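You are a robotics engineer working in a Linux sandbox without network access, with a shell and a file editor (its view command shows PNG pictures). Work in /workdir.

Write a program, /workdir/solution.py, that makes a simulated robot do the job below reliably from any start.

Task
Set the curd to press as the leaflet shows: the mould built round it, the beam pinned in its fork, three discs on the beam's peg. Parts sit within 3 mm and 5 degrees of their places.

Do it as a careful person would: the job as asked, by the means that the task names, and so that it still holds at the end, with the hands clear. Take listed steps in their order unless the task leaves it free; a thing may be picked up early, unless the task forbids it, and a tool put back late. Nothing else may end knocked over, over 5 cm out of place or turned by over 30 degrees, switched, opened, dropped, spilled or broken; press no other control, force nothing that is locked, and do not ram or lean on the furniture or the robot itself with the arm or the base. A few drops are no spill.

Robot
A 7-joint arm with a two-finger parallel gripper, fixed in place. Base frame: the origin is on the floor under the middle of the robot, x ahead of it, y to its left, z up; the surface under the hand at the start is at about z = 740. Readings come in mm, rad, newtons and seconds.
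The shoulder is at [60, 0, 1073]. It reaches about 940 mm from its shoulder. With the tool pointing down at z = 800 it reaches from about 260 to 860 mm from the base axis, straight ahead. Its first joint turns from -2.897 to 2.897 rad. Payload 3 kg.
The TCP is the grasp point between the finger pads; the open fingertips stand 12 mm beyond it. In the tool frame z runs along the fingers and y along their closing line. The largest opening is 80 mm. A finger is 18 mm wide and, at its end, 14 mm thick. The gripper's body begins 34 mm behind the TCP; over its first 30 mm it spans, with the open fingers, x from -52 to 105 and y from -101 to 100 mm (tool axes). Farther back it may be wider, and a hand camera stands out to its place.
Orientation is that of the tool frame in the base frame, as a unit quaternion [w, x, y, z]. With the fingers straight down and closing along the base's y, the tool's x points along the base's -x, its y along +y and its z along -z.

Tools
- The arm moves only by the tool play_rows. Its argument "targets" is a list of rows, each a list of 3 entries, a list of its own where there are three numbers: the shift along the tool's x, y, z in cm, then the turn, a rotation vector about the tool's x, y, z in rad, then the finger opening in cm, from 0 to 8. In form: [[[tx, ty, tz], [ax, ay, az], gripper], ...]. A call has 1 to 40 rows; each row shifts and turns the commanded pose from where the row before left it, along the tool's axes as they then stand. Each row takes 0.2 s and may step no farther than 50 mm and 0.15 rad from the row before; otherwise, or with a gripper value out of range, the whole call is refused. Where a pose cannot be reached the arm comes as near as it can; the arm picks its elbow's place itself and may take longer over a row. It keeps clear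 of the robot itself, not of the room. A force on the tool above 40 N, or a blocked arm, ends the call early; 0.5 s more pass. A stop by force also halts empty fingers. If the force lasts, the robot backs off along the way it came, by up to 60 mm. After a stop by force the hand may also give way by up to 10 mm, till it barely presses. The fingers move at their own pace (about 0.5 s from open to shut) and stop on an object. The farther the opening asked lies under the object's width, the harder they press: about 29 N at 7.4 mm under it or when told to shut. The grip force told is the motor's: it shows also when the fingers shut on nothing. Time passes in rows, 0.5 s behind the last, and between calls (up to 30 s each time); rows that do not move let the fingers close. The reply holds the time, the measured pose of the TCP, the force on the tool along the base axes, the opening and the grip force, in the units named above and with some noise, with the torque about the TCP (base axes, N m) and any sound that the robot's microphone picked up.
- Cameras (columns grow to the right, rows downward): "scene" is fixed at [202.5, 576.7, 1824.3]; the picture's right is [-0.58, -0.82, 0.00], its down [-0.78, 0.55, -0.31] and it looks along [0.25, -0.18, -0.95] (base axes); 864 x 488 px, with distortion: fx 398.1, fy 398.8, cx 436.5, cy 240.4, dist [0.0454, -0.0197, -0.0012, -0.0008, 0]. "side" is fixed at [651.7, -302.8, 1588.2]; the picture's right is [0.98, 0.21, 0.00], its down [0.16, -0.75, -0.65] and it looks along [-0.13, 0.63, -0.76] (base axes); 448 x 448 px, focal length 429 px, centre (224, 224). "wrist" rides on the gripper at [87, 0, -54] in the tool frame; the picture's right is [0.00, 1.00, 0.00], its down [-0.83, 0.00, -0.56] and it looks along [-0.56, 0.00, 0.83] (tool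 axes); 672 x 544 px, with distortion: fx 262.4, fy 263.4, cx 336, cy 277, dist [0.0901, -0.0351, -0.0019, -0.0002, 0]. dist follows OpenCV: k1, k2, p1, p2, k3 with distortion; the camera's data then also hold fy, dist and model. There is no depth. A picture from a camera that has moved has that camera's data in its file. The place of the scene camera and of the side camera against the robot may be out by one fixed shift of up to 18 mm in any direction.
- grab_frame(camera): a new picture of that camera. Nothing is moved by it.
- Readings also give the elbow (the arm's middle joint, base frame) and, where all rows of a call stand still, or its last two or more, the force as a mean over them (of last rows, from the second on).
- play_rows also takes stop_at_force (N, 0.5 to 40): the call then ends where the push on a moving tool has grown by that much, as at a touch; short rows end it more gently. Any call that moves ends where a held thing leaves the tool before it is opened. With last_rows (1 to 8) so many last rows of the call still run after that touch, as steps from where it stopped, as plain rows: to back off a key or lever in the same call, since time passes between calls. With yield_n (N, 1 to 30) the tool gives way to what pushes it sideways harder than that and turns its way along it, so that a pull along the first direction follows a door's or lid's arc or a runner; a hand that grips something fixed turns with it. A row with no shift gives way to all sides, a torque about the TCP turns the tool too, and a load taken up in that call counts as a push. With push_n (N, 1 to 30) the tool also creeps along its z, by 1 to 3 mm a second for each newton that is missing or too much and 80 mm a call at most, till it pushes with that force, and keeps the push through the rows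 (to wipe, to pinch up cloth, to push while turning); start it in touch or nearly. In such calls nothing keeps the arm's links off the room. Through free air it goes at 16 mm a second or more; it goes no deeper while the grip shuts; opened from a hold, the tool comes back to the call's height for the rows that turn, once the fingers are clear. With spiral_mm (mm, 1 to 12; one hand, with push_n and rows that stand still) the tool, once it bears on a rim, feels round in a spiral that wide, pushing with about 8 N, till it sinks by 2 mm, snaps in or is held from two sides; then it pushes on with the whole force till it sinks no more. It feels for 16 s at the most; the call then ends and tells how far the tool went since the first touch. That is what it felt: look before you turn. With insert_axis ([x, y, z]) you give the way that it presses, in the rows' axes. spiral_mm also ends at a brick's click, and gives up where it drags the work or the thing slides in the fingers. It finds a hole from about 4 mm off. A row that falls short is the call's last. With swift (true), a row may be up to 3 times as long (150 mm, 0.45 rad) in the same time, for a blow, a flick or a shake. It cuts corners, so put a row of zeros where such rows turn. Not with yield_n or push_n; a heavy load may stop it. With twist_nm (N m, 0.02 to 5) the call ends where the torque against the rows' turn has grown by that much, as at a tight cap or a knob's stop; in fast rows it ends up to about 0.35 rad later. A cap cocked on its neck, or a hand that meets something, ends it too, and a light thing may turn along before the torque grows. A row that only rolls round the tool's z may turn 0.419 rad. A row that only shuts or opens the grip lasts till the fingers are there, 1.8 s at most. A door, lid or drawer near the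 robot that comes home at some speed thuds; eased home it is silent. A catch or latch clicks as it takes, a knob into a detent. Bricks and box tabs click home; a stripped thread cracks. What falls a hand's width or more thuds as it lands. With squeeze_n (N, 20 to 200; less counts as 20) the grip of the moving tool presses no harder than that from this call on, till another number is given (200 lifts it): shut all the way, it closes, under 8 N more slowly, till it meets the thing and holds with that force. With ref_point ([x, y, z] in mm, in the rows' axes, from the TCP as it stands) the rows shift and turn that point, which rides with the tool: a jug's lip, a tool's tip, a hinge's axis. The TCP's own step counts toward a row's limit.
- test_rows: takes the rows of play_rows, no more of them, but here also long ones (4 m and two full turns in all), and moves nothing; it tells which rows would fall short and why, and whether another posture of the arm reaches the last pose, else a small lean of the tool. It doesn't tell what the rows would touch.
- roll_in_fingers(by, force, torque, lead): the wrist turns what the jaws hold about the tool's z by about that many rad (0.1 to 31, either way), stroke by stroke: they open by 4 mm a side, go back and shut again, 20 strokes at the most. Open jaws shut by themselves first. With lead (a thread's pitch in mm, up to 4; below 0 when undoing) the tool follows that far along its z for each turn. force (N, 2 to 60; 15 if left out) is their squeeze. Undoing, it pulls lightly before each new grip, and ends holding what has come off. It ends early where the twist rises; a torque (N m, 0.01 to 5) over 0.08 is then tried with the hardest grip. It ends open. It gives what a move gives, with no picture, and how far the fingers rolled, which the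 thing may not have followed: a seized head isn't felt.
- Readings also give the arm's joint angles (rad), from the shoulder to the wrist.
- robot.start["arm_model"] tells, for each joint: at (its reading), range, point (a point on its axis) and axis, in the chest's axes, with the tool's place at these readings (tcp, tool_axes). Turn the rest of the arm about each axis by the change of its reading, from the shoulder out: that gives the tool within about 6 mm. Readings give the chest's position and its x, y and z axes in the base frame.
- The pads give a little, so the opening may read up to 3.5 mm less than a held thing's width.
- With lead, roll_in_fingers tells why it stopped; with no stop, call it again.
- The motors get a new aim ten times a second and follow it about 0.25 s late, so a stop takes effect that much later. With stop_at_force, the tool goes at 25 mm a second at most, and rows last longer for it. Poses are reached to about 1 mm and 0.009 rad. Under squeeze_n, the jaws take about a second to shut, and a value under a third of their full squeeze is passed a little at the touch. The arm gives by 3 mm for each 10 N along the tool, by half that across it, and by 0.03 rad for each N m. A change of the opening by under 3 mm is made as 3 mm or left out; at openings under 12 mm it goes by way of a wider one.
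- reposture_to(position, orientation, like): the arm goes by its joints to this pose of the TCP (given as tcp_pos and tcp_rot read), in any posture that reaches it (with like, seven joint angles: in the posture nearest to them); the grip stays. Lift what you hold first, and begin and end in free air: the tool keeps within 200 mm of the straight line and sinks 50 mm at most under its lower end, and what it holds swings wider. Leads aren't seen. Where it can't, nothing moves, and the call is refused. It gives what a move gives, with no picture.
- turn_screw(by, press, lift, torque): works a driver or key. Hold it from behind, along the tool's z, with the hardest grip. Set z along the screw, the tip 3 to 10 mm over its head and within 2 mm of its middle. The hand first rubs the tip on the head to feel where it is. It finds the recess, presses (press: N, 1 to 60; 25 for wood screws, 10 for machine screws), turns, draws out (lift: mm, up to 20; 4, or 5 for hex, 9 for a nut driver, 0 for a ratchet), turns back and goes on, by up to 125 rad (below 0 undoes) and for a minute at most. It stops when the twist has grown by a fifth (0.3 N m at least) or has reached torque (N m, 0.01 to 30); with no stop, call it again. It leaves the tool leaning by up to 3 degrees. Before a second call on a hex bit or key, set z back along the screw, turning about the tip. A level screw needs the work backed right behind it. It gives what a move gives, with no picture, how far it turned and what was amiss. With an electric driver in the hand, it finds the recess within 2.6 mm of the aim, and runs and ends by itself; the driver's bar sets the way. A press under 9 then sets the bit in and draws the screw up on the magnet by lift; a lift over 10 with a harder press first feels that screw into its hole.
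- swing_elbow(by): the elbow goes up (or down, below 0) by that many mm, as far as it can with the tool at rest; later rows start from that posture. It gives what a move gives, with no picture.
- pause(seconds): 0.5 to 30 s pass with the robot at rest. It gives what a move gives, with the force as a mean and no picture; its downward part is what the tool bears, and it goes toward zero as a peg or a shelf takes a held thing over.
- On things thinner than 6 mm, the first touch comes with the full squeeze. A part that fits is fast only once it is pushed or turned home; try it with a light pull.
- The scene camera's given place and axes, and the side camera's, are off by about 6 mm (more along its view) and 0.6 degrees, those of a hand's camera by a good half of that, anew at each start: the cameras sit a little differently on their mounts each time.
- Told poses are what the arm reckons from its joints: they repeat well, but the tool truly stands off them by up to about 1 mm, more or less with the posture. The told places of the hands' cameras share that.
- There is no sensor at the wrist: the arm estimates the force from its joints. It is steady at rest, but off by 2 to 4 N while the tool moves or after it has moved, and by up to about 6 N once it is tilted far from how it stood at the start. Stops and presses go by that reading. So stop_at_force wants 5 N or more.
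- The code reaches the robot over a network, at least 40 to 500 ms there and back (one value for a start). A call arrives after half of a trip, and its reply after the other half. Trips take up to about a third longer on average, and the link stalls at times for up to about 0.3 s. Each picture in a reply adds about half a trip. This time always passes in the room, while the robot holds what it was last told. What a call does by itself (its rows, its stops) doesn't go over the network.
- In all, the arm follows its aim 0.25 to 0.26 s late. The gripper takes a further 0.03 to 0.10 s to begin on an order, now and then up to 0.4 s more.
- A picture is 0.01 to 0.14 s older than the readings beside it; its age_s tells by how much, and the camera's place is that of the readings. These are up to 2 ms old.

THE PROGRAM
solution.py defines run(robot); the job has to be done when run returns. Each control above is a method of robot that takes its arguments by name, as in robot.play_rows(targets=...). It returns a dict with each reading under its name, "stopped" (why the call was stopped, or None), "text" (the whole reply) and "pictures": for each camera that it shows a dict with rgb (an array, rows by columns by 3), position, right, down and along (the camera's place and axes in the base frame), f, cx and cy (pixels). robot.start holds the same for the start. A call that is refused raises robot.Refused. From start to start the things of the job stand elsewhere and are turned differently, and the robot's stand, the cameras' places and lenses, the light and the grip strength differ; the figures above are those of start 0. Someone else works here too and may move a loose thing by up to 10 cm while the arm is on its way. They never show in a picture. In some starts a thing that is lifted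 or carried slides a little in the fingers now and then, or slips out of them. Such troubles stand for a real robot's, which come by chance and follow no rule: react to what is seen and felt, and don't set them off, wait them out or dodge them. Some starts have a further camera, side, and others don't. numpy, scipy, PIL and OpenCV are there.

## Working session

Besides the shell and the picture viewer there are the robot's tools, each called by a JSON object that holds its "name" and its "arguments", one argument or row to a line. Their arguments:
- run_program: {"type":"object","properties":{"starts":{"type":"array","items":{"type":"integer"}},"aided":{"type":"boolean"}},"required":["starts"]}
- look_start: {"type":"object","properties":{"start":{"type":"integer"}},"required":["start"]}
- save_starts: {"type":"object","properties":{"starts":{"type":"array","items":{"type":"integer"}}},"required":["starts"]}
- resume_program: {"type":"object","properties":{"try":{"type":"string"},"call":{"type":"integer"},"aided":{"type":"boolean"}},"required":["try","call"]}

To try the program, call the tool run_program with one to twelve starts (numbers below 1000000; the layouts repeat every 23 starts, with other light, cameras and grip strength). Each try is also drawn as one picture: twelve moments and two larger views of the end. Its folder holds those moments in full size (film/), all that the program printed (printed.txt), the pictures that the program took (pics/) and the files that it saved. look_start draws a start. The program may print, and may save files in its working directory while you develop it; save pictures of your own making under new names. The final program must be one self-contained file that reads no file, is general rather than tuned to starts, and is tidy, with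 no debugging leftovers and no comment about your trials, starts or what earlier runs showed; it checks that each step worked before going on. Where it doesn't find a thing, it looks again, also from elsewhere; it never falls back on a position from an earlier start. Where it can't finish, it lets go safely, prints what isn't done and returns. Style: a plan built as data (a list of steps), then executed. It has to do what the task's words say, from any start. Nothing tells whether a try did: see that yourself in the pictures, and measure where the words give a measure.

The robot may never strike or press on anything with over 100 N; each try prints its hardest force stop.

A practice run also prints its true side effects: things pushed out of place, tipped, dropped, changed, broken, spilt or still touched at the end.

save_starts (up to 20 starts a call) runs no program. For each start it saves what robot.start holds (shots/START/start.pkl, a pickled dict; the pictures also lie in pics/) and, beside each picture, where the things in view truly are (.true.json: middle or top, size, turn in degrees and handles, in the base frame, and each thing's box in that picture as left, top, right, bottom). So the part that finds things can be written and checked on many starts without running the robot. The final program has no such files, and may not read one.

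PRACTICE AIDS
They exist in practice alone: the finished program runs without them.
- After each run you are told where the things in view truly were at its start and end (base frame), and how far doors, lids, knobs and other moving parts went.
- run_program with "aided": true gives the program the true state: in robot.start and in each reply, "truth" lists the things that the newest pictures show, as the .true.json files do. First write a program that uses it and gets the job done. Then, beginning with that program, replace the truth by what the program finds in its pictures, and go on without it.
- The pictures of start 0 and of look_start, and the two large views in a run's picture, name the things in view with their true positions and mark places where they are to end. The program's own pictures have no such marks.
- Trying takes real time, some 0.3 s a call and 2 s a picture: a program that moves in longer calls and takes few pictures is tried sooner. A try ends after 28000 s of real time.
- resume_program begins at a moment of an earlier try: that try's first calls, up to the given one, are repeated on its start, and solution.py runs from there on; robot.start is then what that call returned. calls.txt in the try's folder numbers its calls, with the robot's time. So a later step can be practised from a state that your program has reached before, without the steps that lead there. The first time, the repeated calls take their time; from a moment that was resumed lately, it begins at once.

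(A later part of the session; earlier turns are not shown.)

```bash
cd /workdir; cat src/a_geo.py src/b_parts.py src/c_view.py
```

```text
from contextlib import suppress
from itertools import dropwhile, islice, product

import cv2
import numpy as np
from scipy.spatial import cKDTree
from scipy.spatial.transform import Rotation

# ---------------------------------------------------------------- poses (4 x 4 matrices, mm and rad)

X, Y, UP = np.eye(3)


def unit(v):
    v = np.asarray(v, float)
    return v / np.maximum(np.linalg.norm(v, axis=-1, keepdims=True), 1e-12)


def wrap(angle, period=2 * np.pi):
    return (angle + period / 2) % period - period / 2


def frame(pos=(0, 0, 0), rot=(0, 0, 0)):
    """Pose from a position and a rotation vector or matrix."""
    T = np.eye(4)
    rot = np.asarray(rot, float)
    T[:3, :3] = rot if rot.ndim == 2 else cv2.Rodrigues(rot)[0]
    T[:3, 3] = pos
    return T


def flat(x, y, z, yaw=0.0):
    return frame((x, y, z), (0, 0, yaw))


def inv(T):
    return frame(-T[:3, :3].T @ T[:3, 3], T[:3, :3].T)


def apply(T, points):
    return np.asarray(points, float) @ T[:3, :3].T + T[:3, 3]


def rotvec(R):
    return Rotation.from_matrix(R[:3, :3]).as_rotvec()


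def yaw_of(T):
    return np.arctan2(T[1, 0] - T[0, 1], T[0, 0] + T[1, 1])


def shifted(T, by):
    return frame(T[:3, 3] + by, T[:3, :3])


def raised(T, dz):
    return shifted(T, (0, 0, dz))


def nudged(T, step):
    """T moved by step[:3] and turned about its own origin by step[3:], both in the outer axes."""
    return frame(T[:3, 3] + step[:3], frame(rot=step[3:])[:3, :3] @ T[:3, :3])


def offset(T, ref):
    """The step by which ref has to be nudged to become T."""
    return np.r_[T[:3, 3] - ref[:3, 3], rotvec(T[:3, :3] @ ref[:3, :3].T)]


# ---------------------------------------------------------------- shapes


class Round:
    """A cylinder or cone from `foot` along a coordinate axis."""

    def __init__(self, foot, length, radius, top_radius=None, axis=2):
        self.foot, self.length = np.array(foot, float), length
        self.radii = (radius, radius if top_radius is None else top_radius)
        self.axis, self.u, self.v = np.roll(np.eye(3), -axis, 0)

    def depth(self, P):
        """Signed distance, below zero inside."""
        d = P - self.foot
        h = d @ self.axis
        radius = np.interp(h, (0, self.length), self.radii)
        return outside(np.stack([np.hypot(d @ self.u, d @ self.v) - radius,
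                                 np.abs(h - self.length / 2) - self.length / 2], -1))

    def rims(self):
        """Points, tangents and two cross directions of both end circles."""
        for h, radius in zip((0, self.length), self.radii):
            a = np.linspace(0, 2 * np.pi, int(np.clip(round(radius / 2) * 6, 24, 72)), endpoint=False)
            out = np.outer(np.cos(a), self.u) + np.outer(np.sin(a), self.v)
            yield self.foot + h * self.axis + radius * out, np.cross(self.axis, out), out, self.axis + 0 * out

    def outline(self, eye):
        """Points and tangents of the two side lines seen from `eye`."""
        d = eye - self.foot
        radius, slope = self.radii[0], (self.radii[1] - self.radii[0]) / self.length
        ratio = (radius + slope * (d @ self.axis)) / max(np.hypot(d @ self.u, d @ self.v), 1e-6)
        h = np.linspace(0.1, 0.9, int(self.length / 2.5) + 2) * self.length
        for side in (-1, 1) if abs(ratio) < 1 else ():
            a = np.arctan2(d @ self.v, d @ self.u) + side * np.arccos(ratio)
            out = np.cos(a) * self.u + np.sin(a) * self.v
            line = self.axis + slope * out
            yield self.foot + radius * out + np.outer(h, line), unit(line) + 0 * h[:, None]

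    def entry(self, eye, rays, shrink):
        """Where each ray enters and leaves, in ray lengths."""
        e = eye - self.foot
        eu, ev, eh = e @ self.u, e @ self.v, e @ self.axis
        du, dv, dh = rays @ self.u, rays @ self.v, rays @ self.axis + 1e-9
        a, b = du * du + dv * dv + 1e-9, eu * du + ev * dv
        disc = b * b - a * (eu * eu + ev * ev - (min(self.radii) - shrink) ** 2)
        root = np.sqrt(np.maximum(disc, 0))
        h0, h1 = (shrink - eh) / dh, (self.length - shrink - eh) / dh
        return (np.maximum((-b - root) / a, np.minimum(h0, h1)),
                np.where(disc > 0, np.minimum((root - b) / a, np.maximum(h0, h1)), -np.inf))


def outside(q):
    return np.linalg.norm(np.maximum(q, 0), axis=-1) + np.minimum(q.max(-1), 0)


class Shape:
    """Boxes (x0, x1, y0, y1, z0, z1) and rounds, less round holes."""

    def __init__(self, boxes=(), rounds=(), holes=(), spacing=3.0):
        spans = np.sort(np.array(boxes, float).reshape(-1, 3, 2), 2)
        self.lo, self.hi = spans[:, :, 0], spans[:, :, 1]
        self.rounds, self.holes, self.spacing = list(rounds), list(holes), spacing
        lines = list(self.lines())
        P, tangent, u, v = (np.vstack(part) for part in zip(*lines))
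        line = np.concatenate([np.full(len(found[0]), i) for i, found in enumerate(lines)])
        filled = sum(self.depth(P + 0.2 * (a * u + b * v)) < 0 for a in (-1, 1) for b in (-1, 1))
        sharp = filled % 2 == 1
        self.points, self.tangents, self.line = P[sharp], tangent[sharp], line[sharp]
        self.convex = filled[sharp] == 1
        self.bounds = np.array([P.min(0), P.max(0)])
        self.centre = self.bounds.mean(0)
        self.radius = np.linalg.norm(P - self.centre, axis=1).max()

    def lines(self):
        for lo, hi in zip(self.lo, self.hi):
            for k in range(3):
                along, u, v = np.roll(np.eye(3), -k, 0)
                n = max(2, int(round((hi[k] - lo[k]) / self.spacing)))
                steps = (np.arange(n)[:, None] + 0.5) / n * along
                for corner in (0 * u, u, v, u + v):
                    yield lo + (steps + corner) * (hi - lo), along + 0 * steps, u + 0 * steps, v + 0 * steps
        for piece in self.rounds + self.holes:
            yield from piece.rims()

    def depth(self, P, solid=False):
        """Signed distance of points from the surface, below zero inside; `solid` fills the holes."""
        d = np.full(len(P), np.inf)
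        if len(self.lo):
            d = outside(np.abs(P[:, None] - (self.lo + self.hi) / 2) - (self.hi - self.lo) / 2).min(1)
        for piece in self.rounds:
            d = np.minimum(d, piece.depth(P))
        for hole in () if solid else self.holes:
            d = np.maximum(d, -hole.depth(P))
        return d

    def edges(self, eye):
        """Points, tangents, line numbers and convexity of all creases and of the outlines seen from `eye`."""
        parts = [(self.points, self.tangents, self.line, self.convex)]
        for piece in self.rounds:
            for P, tangent in piece.outline(eye):
                parts.append((P, tangent, np.full(len(P), 1000 + len(parts)), np.ones(len(P), bool)))
        return [np.concatenate(part) for part in zip(*parts)]

    def hit(self, eye, rays, shrink=0.0):
        """How many ray lengths from `eye` each ray meets the shape; inf where it misses."""
        first = np.full(len(rays), np.inf)
        aim = self.centre - eye
        near = np.flatnonzero((unit(rays) @ aim) ** 2 > aim @ aim - self.radius ** 2)
        rays, spans = rays[near], []
        for lo, hi in zip(self.lo + shrink, self.hi - shrink):
            a, b = (lo - eye)[:, None] / (rays.T + 1e-9), (hi - eye)[:, None] / (rays.T + 1e-9)
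            spans.append((np.minimum(a, b).max(0), np.maximum(a, b).min(0)))
        spans += [piece.entry(eye, rays, shrink) for piece in self.rounds]
        for enter, leave in spans:
            first[near] = np.minimum(first[near], np.where((enter < leave) & (enter > 0), enter, np.inf))
        return first


class Cushion(Shape):
    """A box with rounded edges, which shows nothing but its outline."""

    def __init__(self, box, rounding):
        super().__init__([box])
        inward = np.tile((rounding, -rounding), 3)
        self.rounding, self.core, self.body = rounding, Shape([box + inward]), Shape([box + 0.3 * inward])

    def edges(self, eye):
        core = self.core
        out = unit(np.cross(core.tangents, core.points - eye))
        P = core.points + self.rounding * out * np.sign((out * (core.points - core.centre)).sum(1))[:, None]
        on_outline = core.depth(P) > 0.999 * self.rounding
        return P[on_outline], core.tangents[on_outline], core.line[on_outline], core.convex[on_outline]

    def hit(self, eye, rays, shrink=0.0):
        return self.body.hit(eye, rays, shrink)


class Group:
    """Several shapes that keep their places to each other, in the frame `pose`."""

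    def __init__(self, bodies, pose):
        self.parts = [(shape, inv(pose) @ T) for shape, T in bodies]

    def edges(self, eye):
        found = []
        for i, (shape, T) in enumerate(self.parts):
            P, tangents, line, convex = shape.edges(apply(inv(T), eye))
            found.append((apply(T, P), tangents @ T[:3, :3].T, line + 2000 * i, convex))
        return [np.concatenate(part) for part in zip(*found)]

    def hit(self, eye, rays, shrink=0.0):
        return np.min([shape.hit(apply(inv(T), eye), rays @ T[:3, :3], shrink) for shape, T in self.parts], 0)


def gap(shape, pose, other, other_pose, far):
    """The least distance between two shapes, below zero if they overlap; at most `far`."""
    apart = pose[:3, :3] @ shape.centre + pose[:3, 3] - other_pose[:3, :3] @ other.centre - other_pose[:3, 3]
    if apart @ apart > (shape.radius + other.radius + far) ** 2:
        return far
    T = inv(other_pose) @ pose
    for a, b, into in ((shape, other, T), (other, shape, inv(T))):
        P = apply(into, a.points)
        P = P[((P > b.bounds[0] - far) & (P < b.bounds[1] + far)).all(1)]
        if len(P):
            far = min(far, b.depth(P, solid=True).min())
    return far


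# ---------------------------------------------------------------- the kit
# The press's frame has its origin on the table under the middle of the plinth, x from the post toward
# the discs and y away from the beaker. A part's frame is turned as the part lies in the finished press.


def both(box, axis):
    """A box and its mirror image."""
    mirror = list(box)
    mirror[2 * axis], mirror[2 * axis + 1] = -box[2 * axis + 1], -box[2 * axis]
    return [box, tuple(mirror)]


class Kind:
    """A sort of thing. It looks the same after 1 / `symmetry` of a turn (None: any). The `patch` has its colour,
    and so have the `marks`: points in a small piece that tells one end from the other."""

    def __init__(self, name, shape, colour, symmetry=1, patch=None, marks=()):
        self.name, self.shape, self.colour, self.patch = name, shape, colour, patch or shape
        self.round, self.symmetry = symmetry is None, symmetry or 1
        low, high = self.patch.bounds
        P = np.random.default_rng(0).uniform(low, high, (4000, 3))
        self.core = np.vstack([P[self.patch.depth(P, solid=True) < -1][:150], *marks])


TABLE_Z = 740.0
PLINTH_Z, RECESS_Y, RECESS_Z = 56.0, -93.6, 6.0
HINGE = np.array([-160.2, 0, 184.3])
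FORK_HALF, FORK_TOP = 20.3, 203.0
GROOVE_X, GROOVE_Z, FLOOR_Z, SLOT_Y = 49.0, 5.5, 12.4, 32.0
CURD_H, LID_H, SPIGOT_H, PEG_H, DISC_H = 44.0, 30.0, 12.5, 42.3, 12.0
BEAM_H, BEAM_HOLE, BEAM_PEG_X, BEAM_PEG_H = 21.8, np.array([-145.0, 0, 11.5]), 140.0, 45.5
PIN_SHANK = 45.0
RACK_SLOTS, RACK_FLOOR = (-57, -19, 19, 57), 6.0
CRADLE, REST_HOLE = flat(30, -23.3, 22), np.array([-25.0, 0, 18.0])

PRESS = Kind("press", Shape(
    [(-189.8, 100, -125, 70, 0, 13.8), (-81.8, 81.8, -61.8, 61.8, 13.8, PLINTH_Z),
     *both((76, 81.8, -61.8, 61.8, PLINTH_Z, 62.4), 0), (-76, 76, 56, 61.8, PLINTH_Z, 62.4),
     *both((20.5, 76, -61.8, -56, PLINTH_Z, 62.4), 0), (-178, -142.3, -FORK_HALF, FORK_HALF, 13.8, 172.5),
     *both((-178, -142.3, 8.7, FORK_HALF, 172.5, FORK_TOP), 1)],
    [Round((x, y, 13.8), 0.6, 3.8) for x in (-178, 90) for y in (-113, 58)],
    [Round((0, RECESS_Y, RECESS_Z), 13.8 - RECESS_Z, 23.7),
     Round(HINGE - (0, FORK_HALF, 0), 2 * FORK_HALF, 4.2, axis=1)], spacing=4.0), "wood")
BEAKER = Kind("beaker", Shape([], [Round((0, 0, 0), 44, 21.8, 26)], [Round((0, 0, 3), 41, 19.8, 23.5)]), "blue", None)
DRAIN = Kind("drain board", Shape(
    [(-75, 75, -55, 55, 0, GROOVE_Z), (-44.6, 44.6, -45.4, 45.4, GROOVE_Z, FLOOR_Z),
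     *both((53.4, 69, -45.4, 45.4, GROOVE_Z, FLOOR_Z), 0), *both((-69, 69, 45.4, 49, GROOVE_Z, FLOOR_Z), 1),
     *both((69, 75, -55, 55, GROOVE_Z, 24.2), 0),
     (-69, 69, 49, 55, GROOVE_Z, 24.2), *both((9, 69, -55, -49, GROOVE_Z, 24.2), 0),
     (-9, 9, -55, -49, GROOVE_Z, FLOOR_Z), (-9, 9, -77.8, -55, 4, 10.4),
     *both((9, 13, -77.8, -55, 4, 18.3), 0)]), "pine")
SHORT = Kind("short board", Shape(
    [(-45, 45, -4, 4, 0, 35.8), (-27.45, 27.45, -4, 4, 35.8, 66.2), *both((36.55, 45, -4, 4, 35.8, 66.2), 0)],
    spacing=2.0), "brown", 2)
LONG = Kind("long board", Shape(
    [(-63, 63, -4, 4, 30, 59.3), (-44.5, 44.5, -4, 4, 0, 30), *both((53.5, 63, -4, 4, 0, 30), 0)],
    spacing=2.0), "pine", 2)
CURD = Kind("curd", Cushion((-41.9, 41.9, -25, 25, 0.2, 43.3), 5.6), "cloth", 2)
LID = Kind("pressing board", Shape([(-44, 44, -27, 27, 0, 12)], [Round((0, 0, 12), LID_H - 12, 14)],
                                   [Round((0, 0, 16), LID_H - 16, 7.2)]), "pine", 2)
PEG = Kind("pressing peg", Shape([], [Round((0, 0, 0), SPIGOT_H, 5.8),
                                      Round((0, 0, SPIGOT_H), PEG_H - SPIGOT_H, 10.8)]), "brown", None)
BEAM = Kind("beam", Shape([(-160, 160, -8, 8, 0, BEAM_H)],
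                          [Round((BEAM_PEG_X, 0, BEAM_H), BEAM_PEG_H - 4, 5),
                           Round((BEAM_PEG_X, 0, BEAM_H + BEAM_PEG_H - 4), 4, 4.9, 3.6)],
                          [Round(BEAM_HOLE - (0, 8, 0), 16, 4.3, axis=1)]), "pine",
            marks=[(BEAM_PEG_X, 0, BEAM_H + z) for z in np.linspace(12, 42, 75)])
KNOB = [Round((0, -19.2, 0), 2.2, 7.8, 9.5, axis=1), Round((0, -17, 0), 15.9, 9.5, axis=1)]
PIN = Kind("hinge pin", Shape([], [*KNOB, Round((0, -1.1, 0), PIN_SHANK - 1.9, 3.7, axis=1),
                                   Round((0, PIN_SHANK - 3, 0), 3, 3.6, 2.0, axis=1)]), "red", patch=Shape([], KNOB))
DISC = Kind("disc", Shape([], [Round((0, 0, 0), DISC_H, 25.9)], [Round((0, 0, 0), DISC_H, 6)]), "iron", None)
RACK = Kind("board rack", Shape(
    [(-72, 72, -71.4, 71.4, 0, RACK_FLOOR), *both((64.3, 72, -71.4, 71.4, RACK_FLOOR, 19.3), 0),
     (-64.3, 64.3, -14.1, 14.1, RACK_FLOOR, 19.3), *both((-64.3, 64.3, 23.9, 52.1, RACK_FLOOR, 19.3), 1),
     *both((-64.3, 64.3, 61.9, 71.4, RACK_FLOOR, 19.3), 1)], spacing=4.0), "wood", 2)
REST = Kind("pin rest", Shape(
    [(-50, 50, -22, 22, 0, 17.8), (21.2, 25.1, -22, 22, 17.8, 23.7), (34.9, 38.8, -22, 22, 17.8, 23.7),
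     (25.3, 34.7, -43.7, -22, 0, 12.7)], [], [Round(REST_HOLE - (0, 0, 13), 12.8, 8)]), "brown")
LEAFLET = Kind("leaflet", Shape([(-211, 211, 0, 3, 0, 300)], spacing=10.0), "paper")
LEAFLET_LEAN = frame((0, 0, 3), (-0.52, 0, 0))
CONTENTS = {RACK: [(kind, flat(0, y, RACK_FLOOR)) for kind, y in zip((SHORT, SHORT, LONG, LONG), RACK_SLOTS)],
            REST: [(PIN, CRADLE)]}
< truncated lines 320-351 >
...t__(self, kind, pose, built=None, holder=None):
        self.kind, self.shape, self.pose, self.goal = kind, kind.shape, pose, pose
        self.built, self.holder, self.parked = built, holder, False

    def __iter__(self):
        return iter((self.shape, self.pose))

    @property
    def middle(self):
        return apply(self.pose, self.shape.centre)


# ---------------------------------------------------------------- pictures and model fits

CAMERA = frame((87, 0, -54), Rotation.from_matrix(
    [[0, -0.8267, -0.5627], [1, 0, 0], [0, -0.5627, 0.8267]]).as_matrix())
FINGER = Shape([(-9.5, 9.5, 0, 14.5, -8, 12), (-10.5, 10.5, 1, 20, -20, -8), (-11.5, 11.5, 1, 27, -35, -20)],
               spacing=4.0)
FINGER_MASK = Shape([(-10.7, 10.7, -1.5, 15.5, -10, 12.8), (-12, 12, 0, 22, -24, -6), (-13.5, 13.5, 0, 31, -40, -19)])
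PALM = Shape([(-19, 19, -102, 102, -48, -34), (-24, 24, -102, 102, -70, -48), (-29, 29, -102, 102, -104, -70),
              (-40, 40, -90, 90, -150, -104), (-52, -19, -16.5, 16.5, -84, -45), (73, 110, -13, 13, -86, -48),
              (29, 73, -7, 7, -104, -68)], spacing=7.0)
PALM_MASK = Shape([(-19, 19.5, -103, 103, -100, -33)])
HALF_TURN = flat(0, 0, 0, np.pi)
EDGE_FLOOR = 0.02

# Each colour as ranges of warmth (log red over blue), greenness and log brightness, relative to the table's.
ANY = (-9, 9)
COLOURS = {
    "table": ((-0.2, 0.16), (-0.06, 0.06), ANY),
    "blue": ((-9, -0.22), ANY, ANY),
    "wood": ((0.48, 9), (-0.15, 0.115), ANY),
    "pine": ((0.56, 9), (0.022, 0.115), ANY),
    "brown": ((0.42, 9), (-0.15, 0.02), (-9, 0.1)),
    "cloth": ((0.3, 0.62), (0.022, 0.1), (-0.75, 9)),
    "iron": ((0.15, 0.42), (-0.045, 0.03), (-9, -0.22)),
    "red": ((0.5, 9), (-9, -0.19), ANY),
    "paper": ((0.2, 0.55), (-0.04, 0.04), (-0.3, 9)),
}
COLOUR_BLUR = (0.08, 0.02, 0.15)


def hand_bodies(tool, width, palm=PALM, finger=FINGER):
    return [(palm, tool)] + [(finger, tool @ side @ flat(0, width / 2, 0)) for side in (np.eye(4), HALF_TURN)]


def table_colour(views):
    """Log colour of the table: the bluest large area of the pictures."""
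    logs = np.log(np.vstack([view.rgb[::6, ::6].reshape(-1, 3) for view in views]) + 8)
    blueness = logs[:, 2] - logs[:, 0]
    return np.median(logs[np.abs(blueness - np.percentile(blueness, 90)) < 0.08], axis=0)


def told_pose(picture):
    axes = np.array([picture[k] for k in ("right", "down", "along")], float).T
    return frame(picture["position"], Rotation.from_matrix(axes).as_matrix())


class View:
    """One picture with its camera. `mount` is the camera's true pose in the frame it is told to have,
    and `bias` is how far its told place is from where the arm's readings put it."""

    def __init__(self, picture, width=None, mount=None, table=None, bias=(0, 0, 0)):
        self.rgb = cv2.GaussianBlur(np.asarray(picture["rgb"], np.float32), (0, 0), 0.6)
        self.told = shifted(told_pose(picture), np.negative(bias))
        self.focal = np.array([picture["f"], picture.get("fy", picture["f"])], float)
        self.middle = np.array([picture["cx"], picture["cy"]], float) - 0.5
        self.dist = np.array(picture.get("dist", np.zeros(5)), float)
        self.size = np.array(self.rgb.shape[1::-1])
        self.width, self.tool = width, self.told @ inv(CAMERA)
        self.hand = [] if width is None else hand_bodies(self.tool, width, PALM_MASK, FINGER_MASK)
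        self.table, self.maps = table, {}
        self.set_mount(np.eye(4) if mount is None else mount)

    def set_mount(self, mount):
        self.pose = self.told @ mount
        self.eye = self.pose[:3, 3]

    def correct(self, skew):
        """Move the camera and the hand from where they were told to be to where they are."""
        self.pose, self.tool = skew @ self.pose, skew @ self.tool
        self.eye, self.hand = self.pose[:3, 3], [(shape, skew @ T) for shape, T in self.hand]

    def project(self, P):
        """Pixels of points; points behind or far beside the camera land far outside the picture."""
        local = (P - self.eye) @ self.pose[:3, :3]
        xy = local[..., :2] / np.maximum(local[..., 2:], 1e-3)
        x, y = xy[..., 0], xy[..., 1]
        r2 = np.minimum(x * x + y * y, 3.0)
        k1, k2, p1, p2, k3 = self.dist
        gain = 1 + r2 * (k1 + r2 * (k2 + r2 * k3))
        x, y = np.clip(x, -9, 9), np.clip(y, -9, 9)
        bent = np.stack([x * gain + 2 * p1 * x * y + p2 * (r2 + 2 * x * x),
                         y * gain + 2 * p2 * x * y + p1 * (r2 + 2 * y * y)], -1)
        return bent * self.focal + self.middle

    def rays(self, pixels):
        norm = (np.asarray(pixels, float).reshape(-1, 1, 2) - self.middle) / self.focal
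        xy = cv2.undistortPoints(norm, np.eye(3), self.dist).reshape(-1, 2)
        return np.c_[xy, np.ones(len(xy))] @ self.pose[:3, :3].T

    def inside(self, pixels, margin=4):
        return ((pixels > margin) & (pixels < self.size - 1 - margin)).all(-1)

    def sample(self, pixels, image=None):
        """Interpolated values at an array of pixels."""
        image = self.rgb if image is None else image
        count = pixels[..., 0].size
        grid = np.zeros((-(-max(count, 1) // 1024) * 1024, 2), np.float32)
        grid[:count] = pixels.reshape(-1, 2)
        values = cv2.remap(image, grid.reshape(-1, 1024, 2), None, cv2.INTER_LINEAR, borderMode=cv2.BORDER_REPLICATE)
        return values.reshape(len(grid), -1)[:count].reshape(pixels.shape[:-1] + image.shape[2:])

    def colour(self, name):
        """How well each pixel has the named colour, from 0 to 1."""
        if name not in self.maps:
            red, green, blue = cv2.split(np.log(cv2.GaussianBlur(self.rgb, (0, 0), 0.8) + 8) - np.float32(self.table))
            fit = np.ones_like(red)
            features = (red - blue, green - (red + blue) / 2, (red + green + blue) / 3)
            for value, (low, high), blur in zip(features, COLOURS[name], COLOUR_BLUR):
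                fit *= np.clip(np.minimum(value - low, high - value) / blur + 0.5, 0, 1)
            self.maps[name] = fit
        return self.maps[name]

    def cover(self, bodies):
        """For each pixel, the height at which it shows one of the bodies or the hand; 0 where it shows none."""
        grid = np.mgrid[1:self.size[0]:3, 1:self.size[1]:3].T
        rays, length = self.rays(grid), np.full(grid[..., 0].size, np.inf)
        for shape, T in list(bodies) + self.hand:
            length = np.minimum(length, shape.hit(apply(inv(T), self.eye), rays @ T[:3, :3], -1.5))
        heights = np.where(np.isfinite(length), self.eye[2] + np.minimum(length, 1e4) * rays[:, 2], 0)
        return cv2.resize(np.float32(heights).reshape(grid.shape[:2]), tuple(self.size), interpolation=cv2.INTER_NEAREST)

    def sees(self, P, bodies):
        """Which points lie in the picture with none of the bodies, nor the hand, before them."""
        free = self.inside(self.project(P))
        for shape, T in list(bodies) + self.hand:
            ahead = np.flatnonzero(free)
            back = inv(T)
            free[ahead] = shape.hit(apply(back, self.eye), (P[ahead] - self.eye) @ T[:3, :3], 0.25) > 1
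        return free

    def normals(self, P, tangents):
        """Pixels of edge points and the unit normals of the edges there."""
        pixels = self.project(P)
        along = unit(self.project(P + 0.1 * tangents) - pixels)
        return pixels, np.stack([-along[..., 1], along[..., 0]], -1)

    def contrast(self, pixels, normals, line, reach):
        """Edge strength across each point at half-pixel steps, pooled with its neighbours on the line."""
        steps = np.arange(-2 * reach - 2, 2 * reach + 3) / 2
        across = pixels[:, None] + steps[:, None] * normals[:, None]
        along = (normals[:, ::-1] * (1, -1))[:, None]
        profile = sum(self.sample(across + k * along) for k in (-1.2, 0, 1.2)) / 3
        slope = profile[:, 2:] - profile[:, :-2]
        pooled, count = slope.copy(), np.ones(len(slope))
        joined = np.flatnonzero((line[1:] == line[:-1]) & (np.linalg.norm(np.diff(pixels, axis=0), axis=1) < 16))
        for a, b in ((joined, joined + 1), (joined + 1, joined)):
            pooled[a] += slope[b]
            count[a] += 1
        level = profile.mean((1, 2)) + 40
        return steps[1:-1], np.linalg.norm(pooled, axis=2) / (count * level)[:, None]

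    def find_edges(self, pixels, normals, line, reach):
        """Offset (px) to the most likely picture edge along each normal, and a weight for it."""
        steps, strength = self.contrast(pixels, normals, line, reach)
        left, mid, right = strength[:, :-2], strength[:, 1:-1], strength[:, 2:]
        trust = np.clip(mid / EDGE_FLOOR - 1, 0, None)
        trust = np.where((mid >= left) & (mid > right), trust / (trust + 2), 0)
        best = (trust * np.exp(-0.5 * (steps[1:-1] / (0.6 * reach)) ** 2)).argmax(1)
        a, b, c, trust = (values[np.arange(len(best)), best] for values in (left, mid, right, trust))
        return steps[1:-1][best] + np.clip(0.25 * (a - c) / np.minimum(a - 2 * b + c, -1e-9), -0.25, 0.25), trust

    def find_shift(self, pixels, normals, line, reach):
        """Offsets and weights for the one shift of all points that puts the most of them on picture edges."""
        steps, strength = self.contrast(pixels, normals, line, 1.5 * reach)
        offsets = (np.indices((2 * reach + 1,) * 2).reshape(2, -1).T - reach) @ normals.T
        trust = np.minimum(strength / (3 * EDGE_FLOOR), 1)[np.arange(len(line)), np.searchsorted(steps, offsets - 0.25)]
        return offsets[trust.sum(1).argmax()], trust[trust.sum(1).argmax()]


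class Still(View):
    """The newest of some views with only the edges that stand still in all: those of the hand and of what it holds."""

    def __init__(self, views):
        vars(self).update(vars(views[-1]), views=views)

    def contrast(self, *where):
        steps, strengths = zip(*(view.contrast(*where) for view in self.views))
        return steps[0], np.min(strengths, 0)


ON_TABLE = (20, 20, 0.3, 0.002, 0.002, 0.3)
EDGE_WEIGHT = 0.2  # Neighbouring edge points err together, so each counts for less.


def visible_edges(view, shape, pose, others):
    """The shape's edge points (in its own frame) that the view shows, with tangents, lines and weights."""
    P, tangents, line, convex = shape.edges(apply(inv(pose), view.eye))
    world = apply(pose, P)
    seen = view.sees(world, [(shape, pose), *others])
    across = 1 - (unit(world - view.eye) * (tangents @ pose[:3, :3].T)).sum(1) ** 2
    seen &= across > 0.06
    return P[seen], tangents[seen], line[seen], np.where(convex, 1.0, 0.25)[seen] * np.minimum(1.5 * across[seen], 1)


def edge_terms(view, pose, edges, reach):
    """Places of the edge points, their misfits (px), weights, and the misfits' change per mm of shift."""
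    P, tangents, line, weight = edges
    P = apply(pose, P)
    pixels, normals = view.normals(P, tangents @ pose[:3, :3].T)
    misfit, trust = (view.find_shift if reach > 10 else view.find_edges)(pixels, normals, line, reach)
    slope = ((view.project(P[:, None] + 0.05 * np.eye(3)) - pixels[:, None]) * normals[:, None]).sum(2) / 0.05
    return P, misfit, EDGE_WEIGHT * weight * trust / (1 + (misfit / (0.45 * reach)) ** 2) ** 2, slope


def refine(shape, start, views, others, spread=ON_TABLE, reaches=(6, 4, 3, 2, 2), axes=None, prior=None):
    """Fit a shape's edges to the pictures. `spread` is how far the pose may be from the prior, along `axes`."""
    turn = np.kron(np.eye(2), np.eye(3) if axes is None else axes[:3, :3])
    stiffness = turn @ np.diag(1 / np.square(spread)) @ turn.T
    pose, prior, edges = start, start if prior is None else prior, []
    for i, reach in enumerate(reaches):
        if i in (0, len(reaches) - 2):
            edges = [visible_edges(view, shape, pose, others) for view in views]
        H, g = stiffness.copy(), -stiffness @ offset(pose, prior)
        for view, seen in zip(views, edges):
            if len(seen[0]) > 3:
                P, misfit, weight, slope = edge_terms(view, pose, seen, reach)
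                J = np.c_[slope, np.cross(P - pose[:3, 3], slope)]
                H += J.T @ (J * weight[:, None])
                g += J.T @ (weight * misfit)
        pose = nudged(pose, np.linalg.solve(H, g))
    return pose


def support(shape, pose, views, others, slack=1.0, upright=1.0, longest=32):
    """The share of the shape's visible edges that the pictures confirm, and how many points were visible.
    An edge counts for `longest` points at most, and `upright` times as much where it runs up the picture."""
    found = total = count = 0.0
    for view in views:
        P, tangents, line, weight = visible_edges(view, shape, pose, others)
        if len(P) > 3:
            pixels, normals = view.normals(apply(pose, P), tangents @ pose[:3, :3].T)
            misfit, trust = view.find_edges(pixels, normals, line, int(slack) + 1)
            weight = weight * (upright + (1 - upright) * np.abs(normals[:, 1]))
            count += weight.sum()
            weight *= np.minimum(longest / np.bincount(line)[line], 1)
            found += (weight * np.minimum(2 * trust, 1) * (np.abs(misfit) < slack)).sum()
            total += weight.sum()
    return found / max(total, 1), count


def colour_share(kind, pose, views, others):
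    """The share of a thing's visible surface that has its colour, and how many points were visible."""
    shares = []
    for view in views:
        eye, rays = apply(inv(pose), view.eye), kind.core - apply(inv(pose), view.eye)
        surface = apply(pose, eye + rays * np.minimum(kind.patch.hit(eye, rays), 1)[:, None])
        surface = surface[view.sees(surface, [(kind.shape, pose), *others])]
        shares.extend(view.sample(view.project(surface), view.colour(kind.colour)))
    return (np.mean(shares) if shares else 0.0), len(shares)


def calibrate(shape, pose, views, others, mount):
    """Fit a fixed shape's pose together with the way the hand camera sits on its mount."""
    stiffness = np.diag(1 / np.square((20, 20, 0.15, 0.001, 0.001, 0.3, 3, 3, 3, 0.01, 0.01, 0.01)))
    prior = flat(*pose[:2, 3], TABLE_Z, yaw_of(pose))
    for reach in (20, 20, 14, 6, 5, 4, 3, 3, 2, 2, 2):
        H, g = stiffness.copy(), -stiffness @ np.r_[offset(pose, prior), offset(mount, np.eye(4))]
        for view in views:
            view.set_mount(mount)
            seen = visible_edges(view, shape, pose, others)
            if len(seen[0]) > 3:
                P, misfit, weight, slope = edge_terms(view, pose, seen, reach)
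                local = slope @ view.pose[:3, :3]
                J = np.c_[slope, np.cross(P - pose[:3, 3], slope), -local, -np.cross(apply(inv(view.pose), P), local)]
                H += J.T @ (J * weight[:, None])
                g += J.T @ (weight * misfit)
        step = np.linalg.solve(H, g)
        pose, mount = nudged(pose, step[:6]), mount @ frame(step[6:9], step[9:])
    for view in views:
        view.set_mount(mount)
    return pose, mount
```

```bash
cd /workdir; tail -45 src/b_parts.py; cat src/d_find.py
```

```text
CONTENTS = {RACK: [(kind, flat(0, y, RACK_FLOOR)) for kind, y in zip((SHORT, SHORT, LONG, LONG), RACK_SLOTS)],
            REST: [(PIN, CRADLE)]}


def lowest(shape, pose):
    return (shape.points @ pose[2, :3]).min() + pose[2, 3]


def lying(kind, *turns):
    """The kind's poses on a level surface at height 0 when it is turned by each of the rotation vectors (degrees)."""
    return [raised(T, -lowest(kind.shape, T)) for T in (frame(rot=np.radians(turn)) for turn in turns)]


# How each part can come to rest. From each of these ways, one turn in the hand leads to the one before it.
UPRIGHT = np.eye(4)
LIES = {
    BEAKER: [UPRIGHT, *lying(BEAKER, (0, 84.5, 0), (0, 180, 0))],
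    DRAIN: [UPRIGHT],
    SHORT: [UPRIGHT, *lying(SHORT, (0, 90, 0), (90, 0, 0))],
    LONG: [UPRIGHT, *lying(LONG, (0, 90, 0), (90, 0, 0))],
    CURD: [UPRIGHT, *lying(CURD, (0, 90, 0), (90, 0, 0))],
    LID: [UPRIGHT, *lying(LID, (0, 90, 0), (0, 180, 0))],
    PEG: [UPRIGHT, *lying(PEG, (0, 90, 0), (0, 180, 0))],
    BEAM: [UPRIGHT],
    PIN: lying(PIN, (-7.6, 0, 0), (90, 0, 0)),
    DISC: [UPRIGHT, *lying(DISC, (0, 90, 0))],
}


class Body:
    """A thing in the room with its believed pose. `built` is the step that has brought it to its `goal`,
    `holder` the thing that it stands in, and `parked` tells that it has been put aside."""

    def __init__(self, kind, pose, built=None, holder=None):
        self.kind, self.shape, self.pose, self.goal = kind, kind.shape, pose, pose
        self.built, self.holder, self.parked = built, holder, False

    def __iter__(self):
        return iter((self.shape, self.pose))

    @property
    def middle(self):
        return apply(self.pose, self.shape.centre)


# ---------------------------------------------------------------- finding things

CELL = 2.5
ANYHOW = (8, 8, 8, 0.2, 0.2, 0.2)
OVERTURN = frame(2 * CURD.shape.centre, np.pi * X)


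class Search:
    """Looks for things in a set of views, inside a rectangle (x0, y0, x1, y1) of the table."""

    def __init__(self, views, area, known):
        self.views, self.known = views, []
        self.grid = np.stack(np.meshgrid(np.arange(area[0], area[2], CELL), np.arange(area[1], area[3], CELL)), -1)
        self.covers = [view.cover([]) for view in views]
        for body in known:
            self.add(body)

    def add(self, body):
        """Take a thing as known, so that its pixels count for nothing else."""
        self.known.append(body)
        self.covers = [np.maximum(cover, view.cover([body])) for view, cover in zip(self.views, self.covers)]

    def plan_view(self, colour, heights, level=TABLE_Z):
        """Map of the columns that show the colour at all of the heights, but not on a known thing above `level`."""
        total, count = np.zeros(self.grid.shape[:2], np.float32), np.full(self.grid.shape[:2], 0.05, np.float32)
        coarse = np.float32(self.grid[::4, ::4])
        place = np.float32(np.stack(np.meshgrid(*[np.arange(n) / 4 for n in self.grid.shape[1::-1]]), -1))
        for view, cover in zip(self.views, self.covers):
            fit, free, bare = 1.0, 1.0, np.float32(cover < level + 3)
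            for z in heights:
                pixels = np.float32(view.project(np.dstack([coarse, np.full(coarse.shape[:2], z)])))
                pixels = cv2.remap(pixels, place, None, cv2.INTER_LINEAR, borderMode=cv2.BORDER_REPLICATE)
                fit = np.minimum(fit, cv2.remap(view.colour(colour), pixels, None, cv2.INTER_LINEAR))
                free = np.minimum(free, cv2.remap(bare, pixels, None, cv2.INTER_LINEAR))
            total += fit * free
            count += free
        return total / count

    def peaks(self, plan, weigh, radius, turns, number):
        """Best (score, x, y, yaw) of a template on the map; `weigh` gives it for points in its own frame."""
        half = int(radius / CELL) + 1
        cells = np.stack(np.meshgrid(*[np.arange(-half, half + 1) * CELL] * 2), -1)
        scores = np.array([cv2.filter2D(plan, -1, np.float32(weigh(cells @ flat(0, 0, 0, yaw)[:2, :2])),
                                        borderType=cv2.BORDER_CONSTANT) for yaw in turns])
        best, found = scores.max(0), []
        for _ in range(number):
            row, col = np.unravel_index(best.argmax(), best.shape)
            if best[row, col] < 0.25:
                break
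            around = np.s_[max(row - 3, 0):row + 4, max(col - 3, 0):col + 4]
            local = scores[(slice(None),) + around].reshape(len(turns), -1)
            found.append([(top, *self.grid[around].reshape(-1, 2)[cell], yaw)
                          for top, cell, yaw in zip(local.max(1), local.argmax(1), turns)
                          if top > best[row, col] - 0.06])
            best[np.linalg.norm(self.grid - self.grid[row, col], axis=2) < 0.6 * radius] = 0
        return found

    def guesses(self, kind, lie, level, number):
        """For each likely place, the poses in which the kind, lying as `lie` on `level`, fits the colours."""
        corners = apply(lie, kind.patch.points)
        middle = (corners.min(0) + corners.max(0))[:2] / 2
        radius = np.linalg.norm(corners[:, :2] - middle, axis=1).max() + 14
        steps = np.arange(-radius, radius, 1.5)
        cells = np.stack(np.meshgrid(steps, steps), -1).reshape(-1, 2) + middle
        heights = np.linspace(corners[:, 2].min() + 1, corners[:, 2].max() - 1, 24 if radius > 100 else 10)
        slices = np.array([kind.patch.depth(apply(inv(lie), np.c_[cells, np.full(len(cells), z)]), solid=True) < 0
                           for z in heights])
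        wide = slices.sum(1) > 0.6 * slices.sum(1).max()
        print_ = np.uint8(slices[wide].any(0)).reshape(len(steps), -1)
        away = cv2.distanceTransform(1 - print_, cv2.DIST_L2, 3) * 1.5

        def weigh(P):
            gap = cv2.remap(away, np.float32((P + radius) / 1.5), None, cv2.INTER_LINEAR, borderValue=99)
            inner, halo = gap < 0.5, (gap > 3) & (gap < 11)
            return inner / inner.sum() - 0.8 * halo / halo.sum()

        upright = abs(lie[2, 2]) > 0.99
        span = 2 * np.pi / (kind.symmetry if upright else 1)
        turns = [0.0] if kind.round and upright else np.linspace(0, span, int(span / min(8 / radius, 0.2)), False)
        plan = self.plan_view(kind.colour, level + heights[wide][[0, -1]], level)
        return [[flat(x, y, level, yaw) @ shifted(lie, (*-middle, 0)) for _, x, y, yaw in place]
                for place in self.peaks(plan, weigh, radius, turns, number)]

    def best_views(self, shape, pose):
        """The views that show the most of a thing, and from near. It takes more of them to cover both ends of the beam."""
        P = apply(pose, shape.points[::len(shape.points) // 40 + 1])
        worth = [view.sees(P, self.known).mean() / np.linalg.norm(view.eye - P.mean(0)) for view in self.views]
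        return [self.views[i] for i in np.argsort(worth)[::-1][:7 if shape is BEAM.shape else 3]]

    def confirm(self, kind, poses, spread=ON_TABLE, contents=()):
        """Refine the most promising of the poses: (score from 0 to 1, pose). `contents` lie in the thing."""
        members = [(kind, UPRIGHT), *contents]
        shape = Group([(member.shape, T) for member, T in members], UPRIGHT) if contents else kind.shape
        views = self.best_views(kind.shape, poses[0])
        if len(poses) > 4:
            poses = sorted(poses, key=lambda T: -support(shape, T, views[:2], self.known, 2.5)[0])[:4]
        found = []
        for pose in poses:
            pose = refine(shape, pose, views, self.known, spread)
            around = self.known + [(shape, pose)] * bool(contents)
            found.append((np.mean([evidence(member, pose @ T, views, around) for member, T in members]), pose))
        return max(found, key=lambda pair: pair[0])

    def candidates(self, kind, lies=(UPRIGHT,), level=TABLE_Z, number=3, contents=()):
        """All (score, pose) worth a look, the best first."""
        places = [poses for lie in lies for poses in self.guesses(kind, lie, level, number)]
        if contents:
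            places = [poses + [T @ HALF_TURN for T in poses] for poses in places]
        return sorted((self.confirm(kind, poses, contents=contents) for poses in places), key=lambda pair: -pair[0])

    def polish(self, kind, pose):
        return best_fit(kind, beside(pose, 6), self.best_views(kind.shape, pose), self.known)

    def levels(self):
        """The heights of the table and of the known surfaces that fill the most of the search area."""
        points = np.c_[self.grid[::2, ::2].reshape(-1, 2), np.full(self.grid[::2, ::2, 0].size, TABLE_Z)]
        eye, tops = points.mean(0) + 5000 * UP, np.full(len(points), TABLE_Z)
        for shape, T in self.known:
            length = shape.hit(apply(inv(T), eye), (points - eye) @ T[:3, :3])
            tops = np.maximum(tops, eye[2] - 5000 * length)
        heights, counts = np.unique(tops[tops > TABLE_Z + 4].round(), return_counts=True)
        return [TABLE_Z, *heights[counts > 40][np.argsort(-counts[counts > 40])[:4]]]

    def fallen(self, kind, point):
        """(score, pose) of a part that may have come to lie anyhow round a point, also on other things."""
        poses = [pose for level in self.levels() for _, pose in self.candidates(kind, LIES[kind], level, 2)]
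        if point is not None:
            poses += askew(kind.shape, *stray_edges(self.views, kind.colour, self.known, point, 90 + kind.shape.radius))

        def rated(pose):
            inside = -min(lowest(kind.shape, pose) - TABLE_Z, *(gap(kind.shape, pose, *body, 0) for body in self.known))
            return evidence(kind, pose, self.views, self.known) - 0.1 * max(inside - 1.5, 0), pose

        fits = [rated(pose) for pose in poses]
        loose = [rated(refine(kind.shape, pose, self.views, self.known, ANYHOW)) for pose in poses]
        for _, pose in sorted(loose, key=lambda fit: -fit[0])[:3]:
            loose += [rated(refine(kind.shape, pose @ frame(step), self.views, self.known, ANYHOW, (5, 4, 3, 3, 2, 2)))
                      for step in np.vstack([np.eye(3), -np.eye(3)]) * 5]
        fits += [(score - 0.04, pose) for score, pose in loose]
        score, pose = max(fits, key=lambda fit: fit[0], default=(0, UPRIGHT))
        return score, max(pose, pose @ OVERTURN, key=self.creases) if kind is CURD else pose

    def creases(self, pose):
        """How uneven the shading is where the curd has its knot; the outline does not tell top from bottom."""
        P = apply(pose, [(x, y, CURD_H) for x in range(-12, 13, 2) for y in range(-10, 11, 2)])
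        shades = [view.sample(view.project(P)).sum(1) for view in self.views
                  if unit(view.eye - P[0]) @ pose[:3, 2] > 0.4 and view.sees(P, self.known).all()]
        return max((shade.std() / shade.mean() for shade in shades), default=0)

    def table_rim(self):
        """The outline of the table top."""
        bare = cv2.erode(np.uint8(self.plan_view("table", [TABLE_Z]) > 0.7), np.ones((3, 3), np.uint8))
        _, labels, stats, _ = cv2.connectedComponentsWithStats(bare)
        largest = labels == 1 + stats[1:, cv2.CC_STAT_AREA].argmax()
        return cv2.convexHull(np.float32(self.grid[largest]))[:, 0]

    def leaflet(self):
        """The leaflet by its lower edge: table before a straight line and at its ends, but none behind it."""
        def weigh(P):
            x, y = np.abs(P[..., 0]), P[..., 1]
            inner, front = (x < 205) & (y > 4) & (y < 22), (x < 205) & (y < -6) & (y > -24)
            ends = (x > 220) & (x < 250) & (y > 0) & (y < 22)
            return 0.4 * front / front.sum() + 0.6 * ends / ends.sum() - inner / inner.sum()

        plan = self.plan_view("table", [TABLE_Z + 3])
        places = self.peaks(plan, weigh, 252, np.linspace(0, 2 * np.pi, 120, False), 3)
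        found = [self.confirm(LEAFLET, [flat(x, y, TABLE_Z, yaw) @ LEAFLET_LEAN for _, x, y, yaw in place],
                              (30, 30, 3, 0.02, 0.02, 0.3)) for place in places]
        return sorted(found, key=lambda pair: -pair[0])


def evidence(kind, pose, views, others):
    """From 0 to 1: how well edges and colour in the views agree with the thing lying at this pose."""
    edges, count = support(kind.shape, pose, views, others, {CURD: 2.0, LEAFLET: 2.5}.get(kind, 1.0))
    return edges * colour_share(kind, pose, views, others)[0] * min(count / 20, 1)


def beside(pose, step):
    """The pose, and the poses round it in its own plane."""
    steps = ((0, 0), (1, 0), (-1, 0), (0, 1), (0, -1), (1, 1), (-1, 1), (1, -1), (-1, -1))
    return [pose @ flat(dx * step, dy * step, 0) for dx, dy in steps]


def best_fit(kind, starts, views, others, spread=ON_TABLE, axes=None, prior=None):
    """(evidence, pose) of the best fit from the starting poses, which are tried until one is plainly right."""
    best = (-1.0, starts[0])
    for start in starts:
        fit = refine(kind.shape, start, views, others, spread, axes=axes, prior=prior)
        score = evidence(kind, fit, views, others)
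        if score > best[0] + 0.02:
            best = (score, fit)
        if best[0] > 0.85:
            break
    return best


def edge_planes(view):
    """For each pixel, how far off the nearest edge is, and the normal of the plane through that edge and the eye."""
    image = cv2.GaussianBlur(np.log(view.rgb + 40), (0, 0), 0.7)
    dx, dy = (cv2.Sobel(image, -1, *order) * 500 for order in ((1, 0), (0, 1)))
    edges = cv2.Canny(np.int16(dx), np.int16(dy), 50, 110, L2gradient=True) > 0
    xx, xy, yy = (cv2.GaussianBlur((a * b).sum(2), (0, 0), 1.2)[edges] for a, b in ((dx, dx), (dx, dy), (dy, dy)))
    angle, pixels = np.arctan2(2 * xy, xx - yy) / 2, np.argwhere(edges)[:, ::-1]
    normals = unit(np.cross(view.rays(pixels), view.rays(pixels + np.c_[-np.sin(angle), np.cos(angle)])))
    off, nearest = cv2.distanceTransformWithLabels(np.uint8(~edges), cv2.DIST_L2, 5, labelType=cv2.DIST_LABEL_PIXEL)
    return off, normals[nearest - 1]


def stray_edges(views, colour, known, centre, reach):
    """Points and directions of a colour's edges in space that several views agree on and nothing known explains."""
    planes, found = [edge_planes(view) for view in views], []
    tops = [apply(T, shape.bounds)[:, 2].max() for shape, T in known if shape.depth(apply(inv(T), [centre]))[0] < 60]
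    heights = np.arange(TABLE_Z - 3, max(tops + [TABLE_Z + 20]) + 70, 1.5)
    for view, (off, _) in zip(views, planes):
        wanted = cv2.dilate(np.uint8(view.colour(colour) > 0.5), np.ones((5, 5), np.uint8))
        for shape, T in known:
            P, tangents = visible_edges(view, shape, T, known)[:2]
            ends = view.project(apply(T, P[:, None] + np.array([[-2], [2]]) * tangents[:, None]))
            cv2.polylines(wanted, list(np.int32(ends + 0.5)), False, 0, 2)
        rays = view.rays(np.argwhere((off == 0) & (wanted > 0))[::2, ::-1])
        P = view.eye + rays[:, None] * ((heights - view.eye[2]) / np.minimum(rays[:, 2:], -0.1))[..., None]
        P = P[(np.linalg.norm((P - centre)[..., :2], axis=2) < reach).any(1)]
        votes, spread = np.zeros(P.shape[:2]), np.zeros(P.shape + (3,), np.float32)
        for other, (off, normals) in zip(views, planes):
            pixels = other.project(P)
            weight = np.clip(1.4 - other.sample(pixels, off), 0, 1) * other.inside(pixels)
            hit = weight > 0
            normal = normals[tuple(np.int32(pixels[hit] + 0.5).T[::-1])]
            votes += weight
            spread[hit] += weight[hit, None, None] * normal[:, None] * normal[..., None]
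        likely = votes > 2.2
        votes[likely] -= 60 * np.linalg.eigvalsh(spread[likely])[:, 0]
        best = np.arange(len(P)), np.where(likely, votes, 0).argmax(1)
        values, vectors = np.linalg.eigh(spread[best])
        found.append(np.c_[P[best], vectors[..., 0]][(votes[best] > 2.2) & (values[:, 1] > 0.06)])
    found = np.vstack(found)
    found = found[np.unique(np.int32(found[:, :3] / 2.5), axis=0, return_index=True)[1]]
    clear = np.min([found[:, 2] - TABLE_Z] + [shape.depth(apply(inv(T), found[:, :3])) for shape, T in known], 0)
    found = found[(clear > 2) & (np.linalg.norm((found[:, :3] - centre)[:, :2], axis=1) < reach)]
    return found[:, :3], found[:, 3:]


def snap(shape, pose, points, directions):
    """Pull a shape's edges onto edges in space: (number of points that then lie on them, pose)."""
    tree = cKDTree(shape.points)
    for reach in (10, 8, 6, 5, 4, 3, 3, 2.5):
        local, along = apply(inv(pose), points), directions @ pose[:3, :3]
        apart, index = tree.query(local, 12)
        apart += 100 * (np.abs((shape.tangents[index] * along[:, None]).sum(2)) < 0.93)
        close = apart.min(1) < reach
        index = index[np.arange(len(index)), apart.argmin(1)][close]
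        P, tangents = shape.points[index], shape.tangents[index]
        across = np.eye(3) - tangents[:, None] * tangents[..., None]
        J = np.concatenate([across, np.cross((P - shape.centre)[:, None], across)], 2).reshape(-1, 6)
        miss = (across @ (local[close] - P)[..., None]).ravel()
        step = np.linalg.solve(J.T @ J + np.diag([0.3] * 3 + [100] * 3), J.T @ miss)
        pose = pose @ frame(shape.centre + step[:3], step[3:]) @ frame(-shape.centre)
    return len(set(index)), pose


def askew(shape, points, directions, number=12):
    """Poses, turned any way, in which a shape's edges run along the most of the edges in space."""
    P, tangents, peaks = shape.points[shape.convex], shape.tangents[shape.convex], []
    P, tangents = P[::len(P) // 150 + 1], tangents[::len(P) // 150 + 1]
    for R in Rotation.random(5000, random_state=0).as_matrix() if len(points) > 10 else ():
        seen, own = np.nonzero(np.abs(directions @ R @ tangents.T) > 0.96)
        if len(seen):
            places = points[seen] - (P[own] - shape.centre) @ R.T
            _, first, count = np.unique(np.int32(places / 7) @ (1, 1000, 1000000), return_index=True, return_counts=True)
            peaks.append((count.max(), frame(places[first[count.argmax()]] - R @ shape.centre, R)))
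    fits = [snap(shape, pose, points, directions) for _, pose in sorted(peaks, key=lambda peak: -peak[0])[:150]]
    poses = []
    for _, pose in sorted(fits, key=lambda fit: -fit[0]):
        if all(np.abs(apply(pose, shape.bounds) - apply(T, shape.bounds)).max() > 3 for T in poses):
            poses.append(pose)
    return poses[:number]
```

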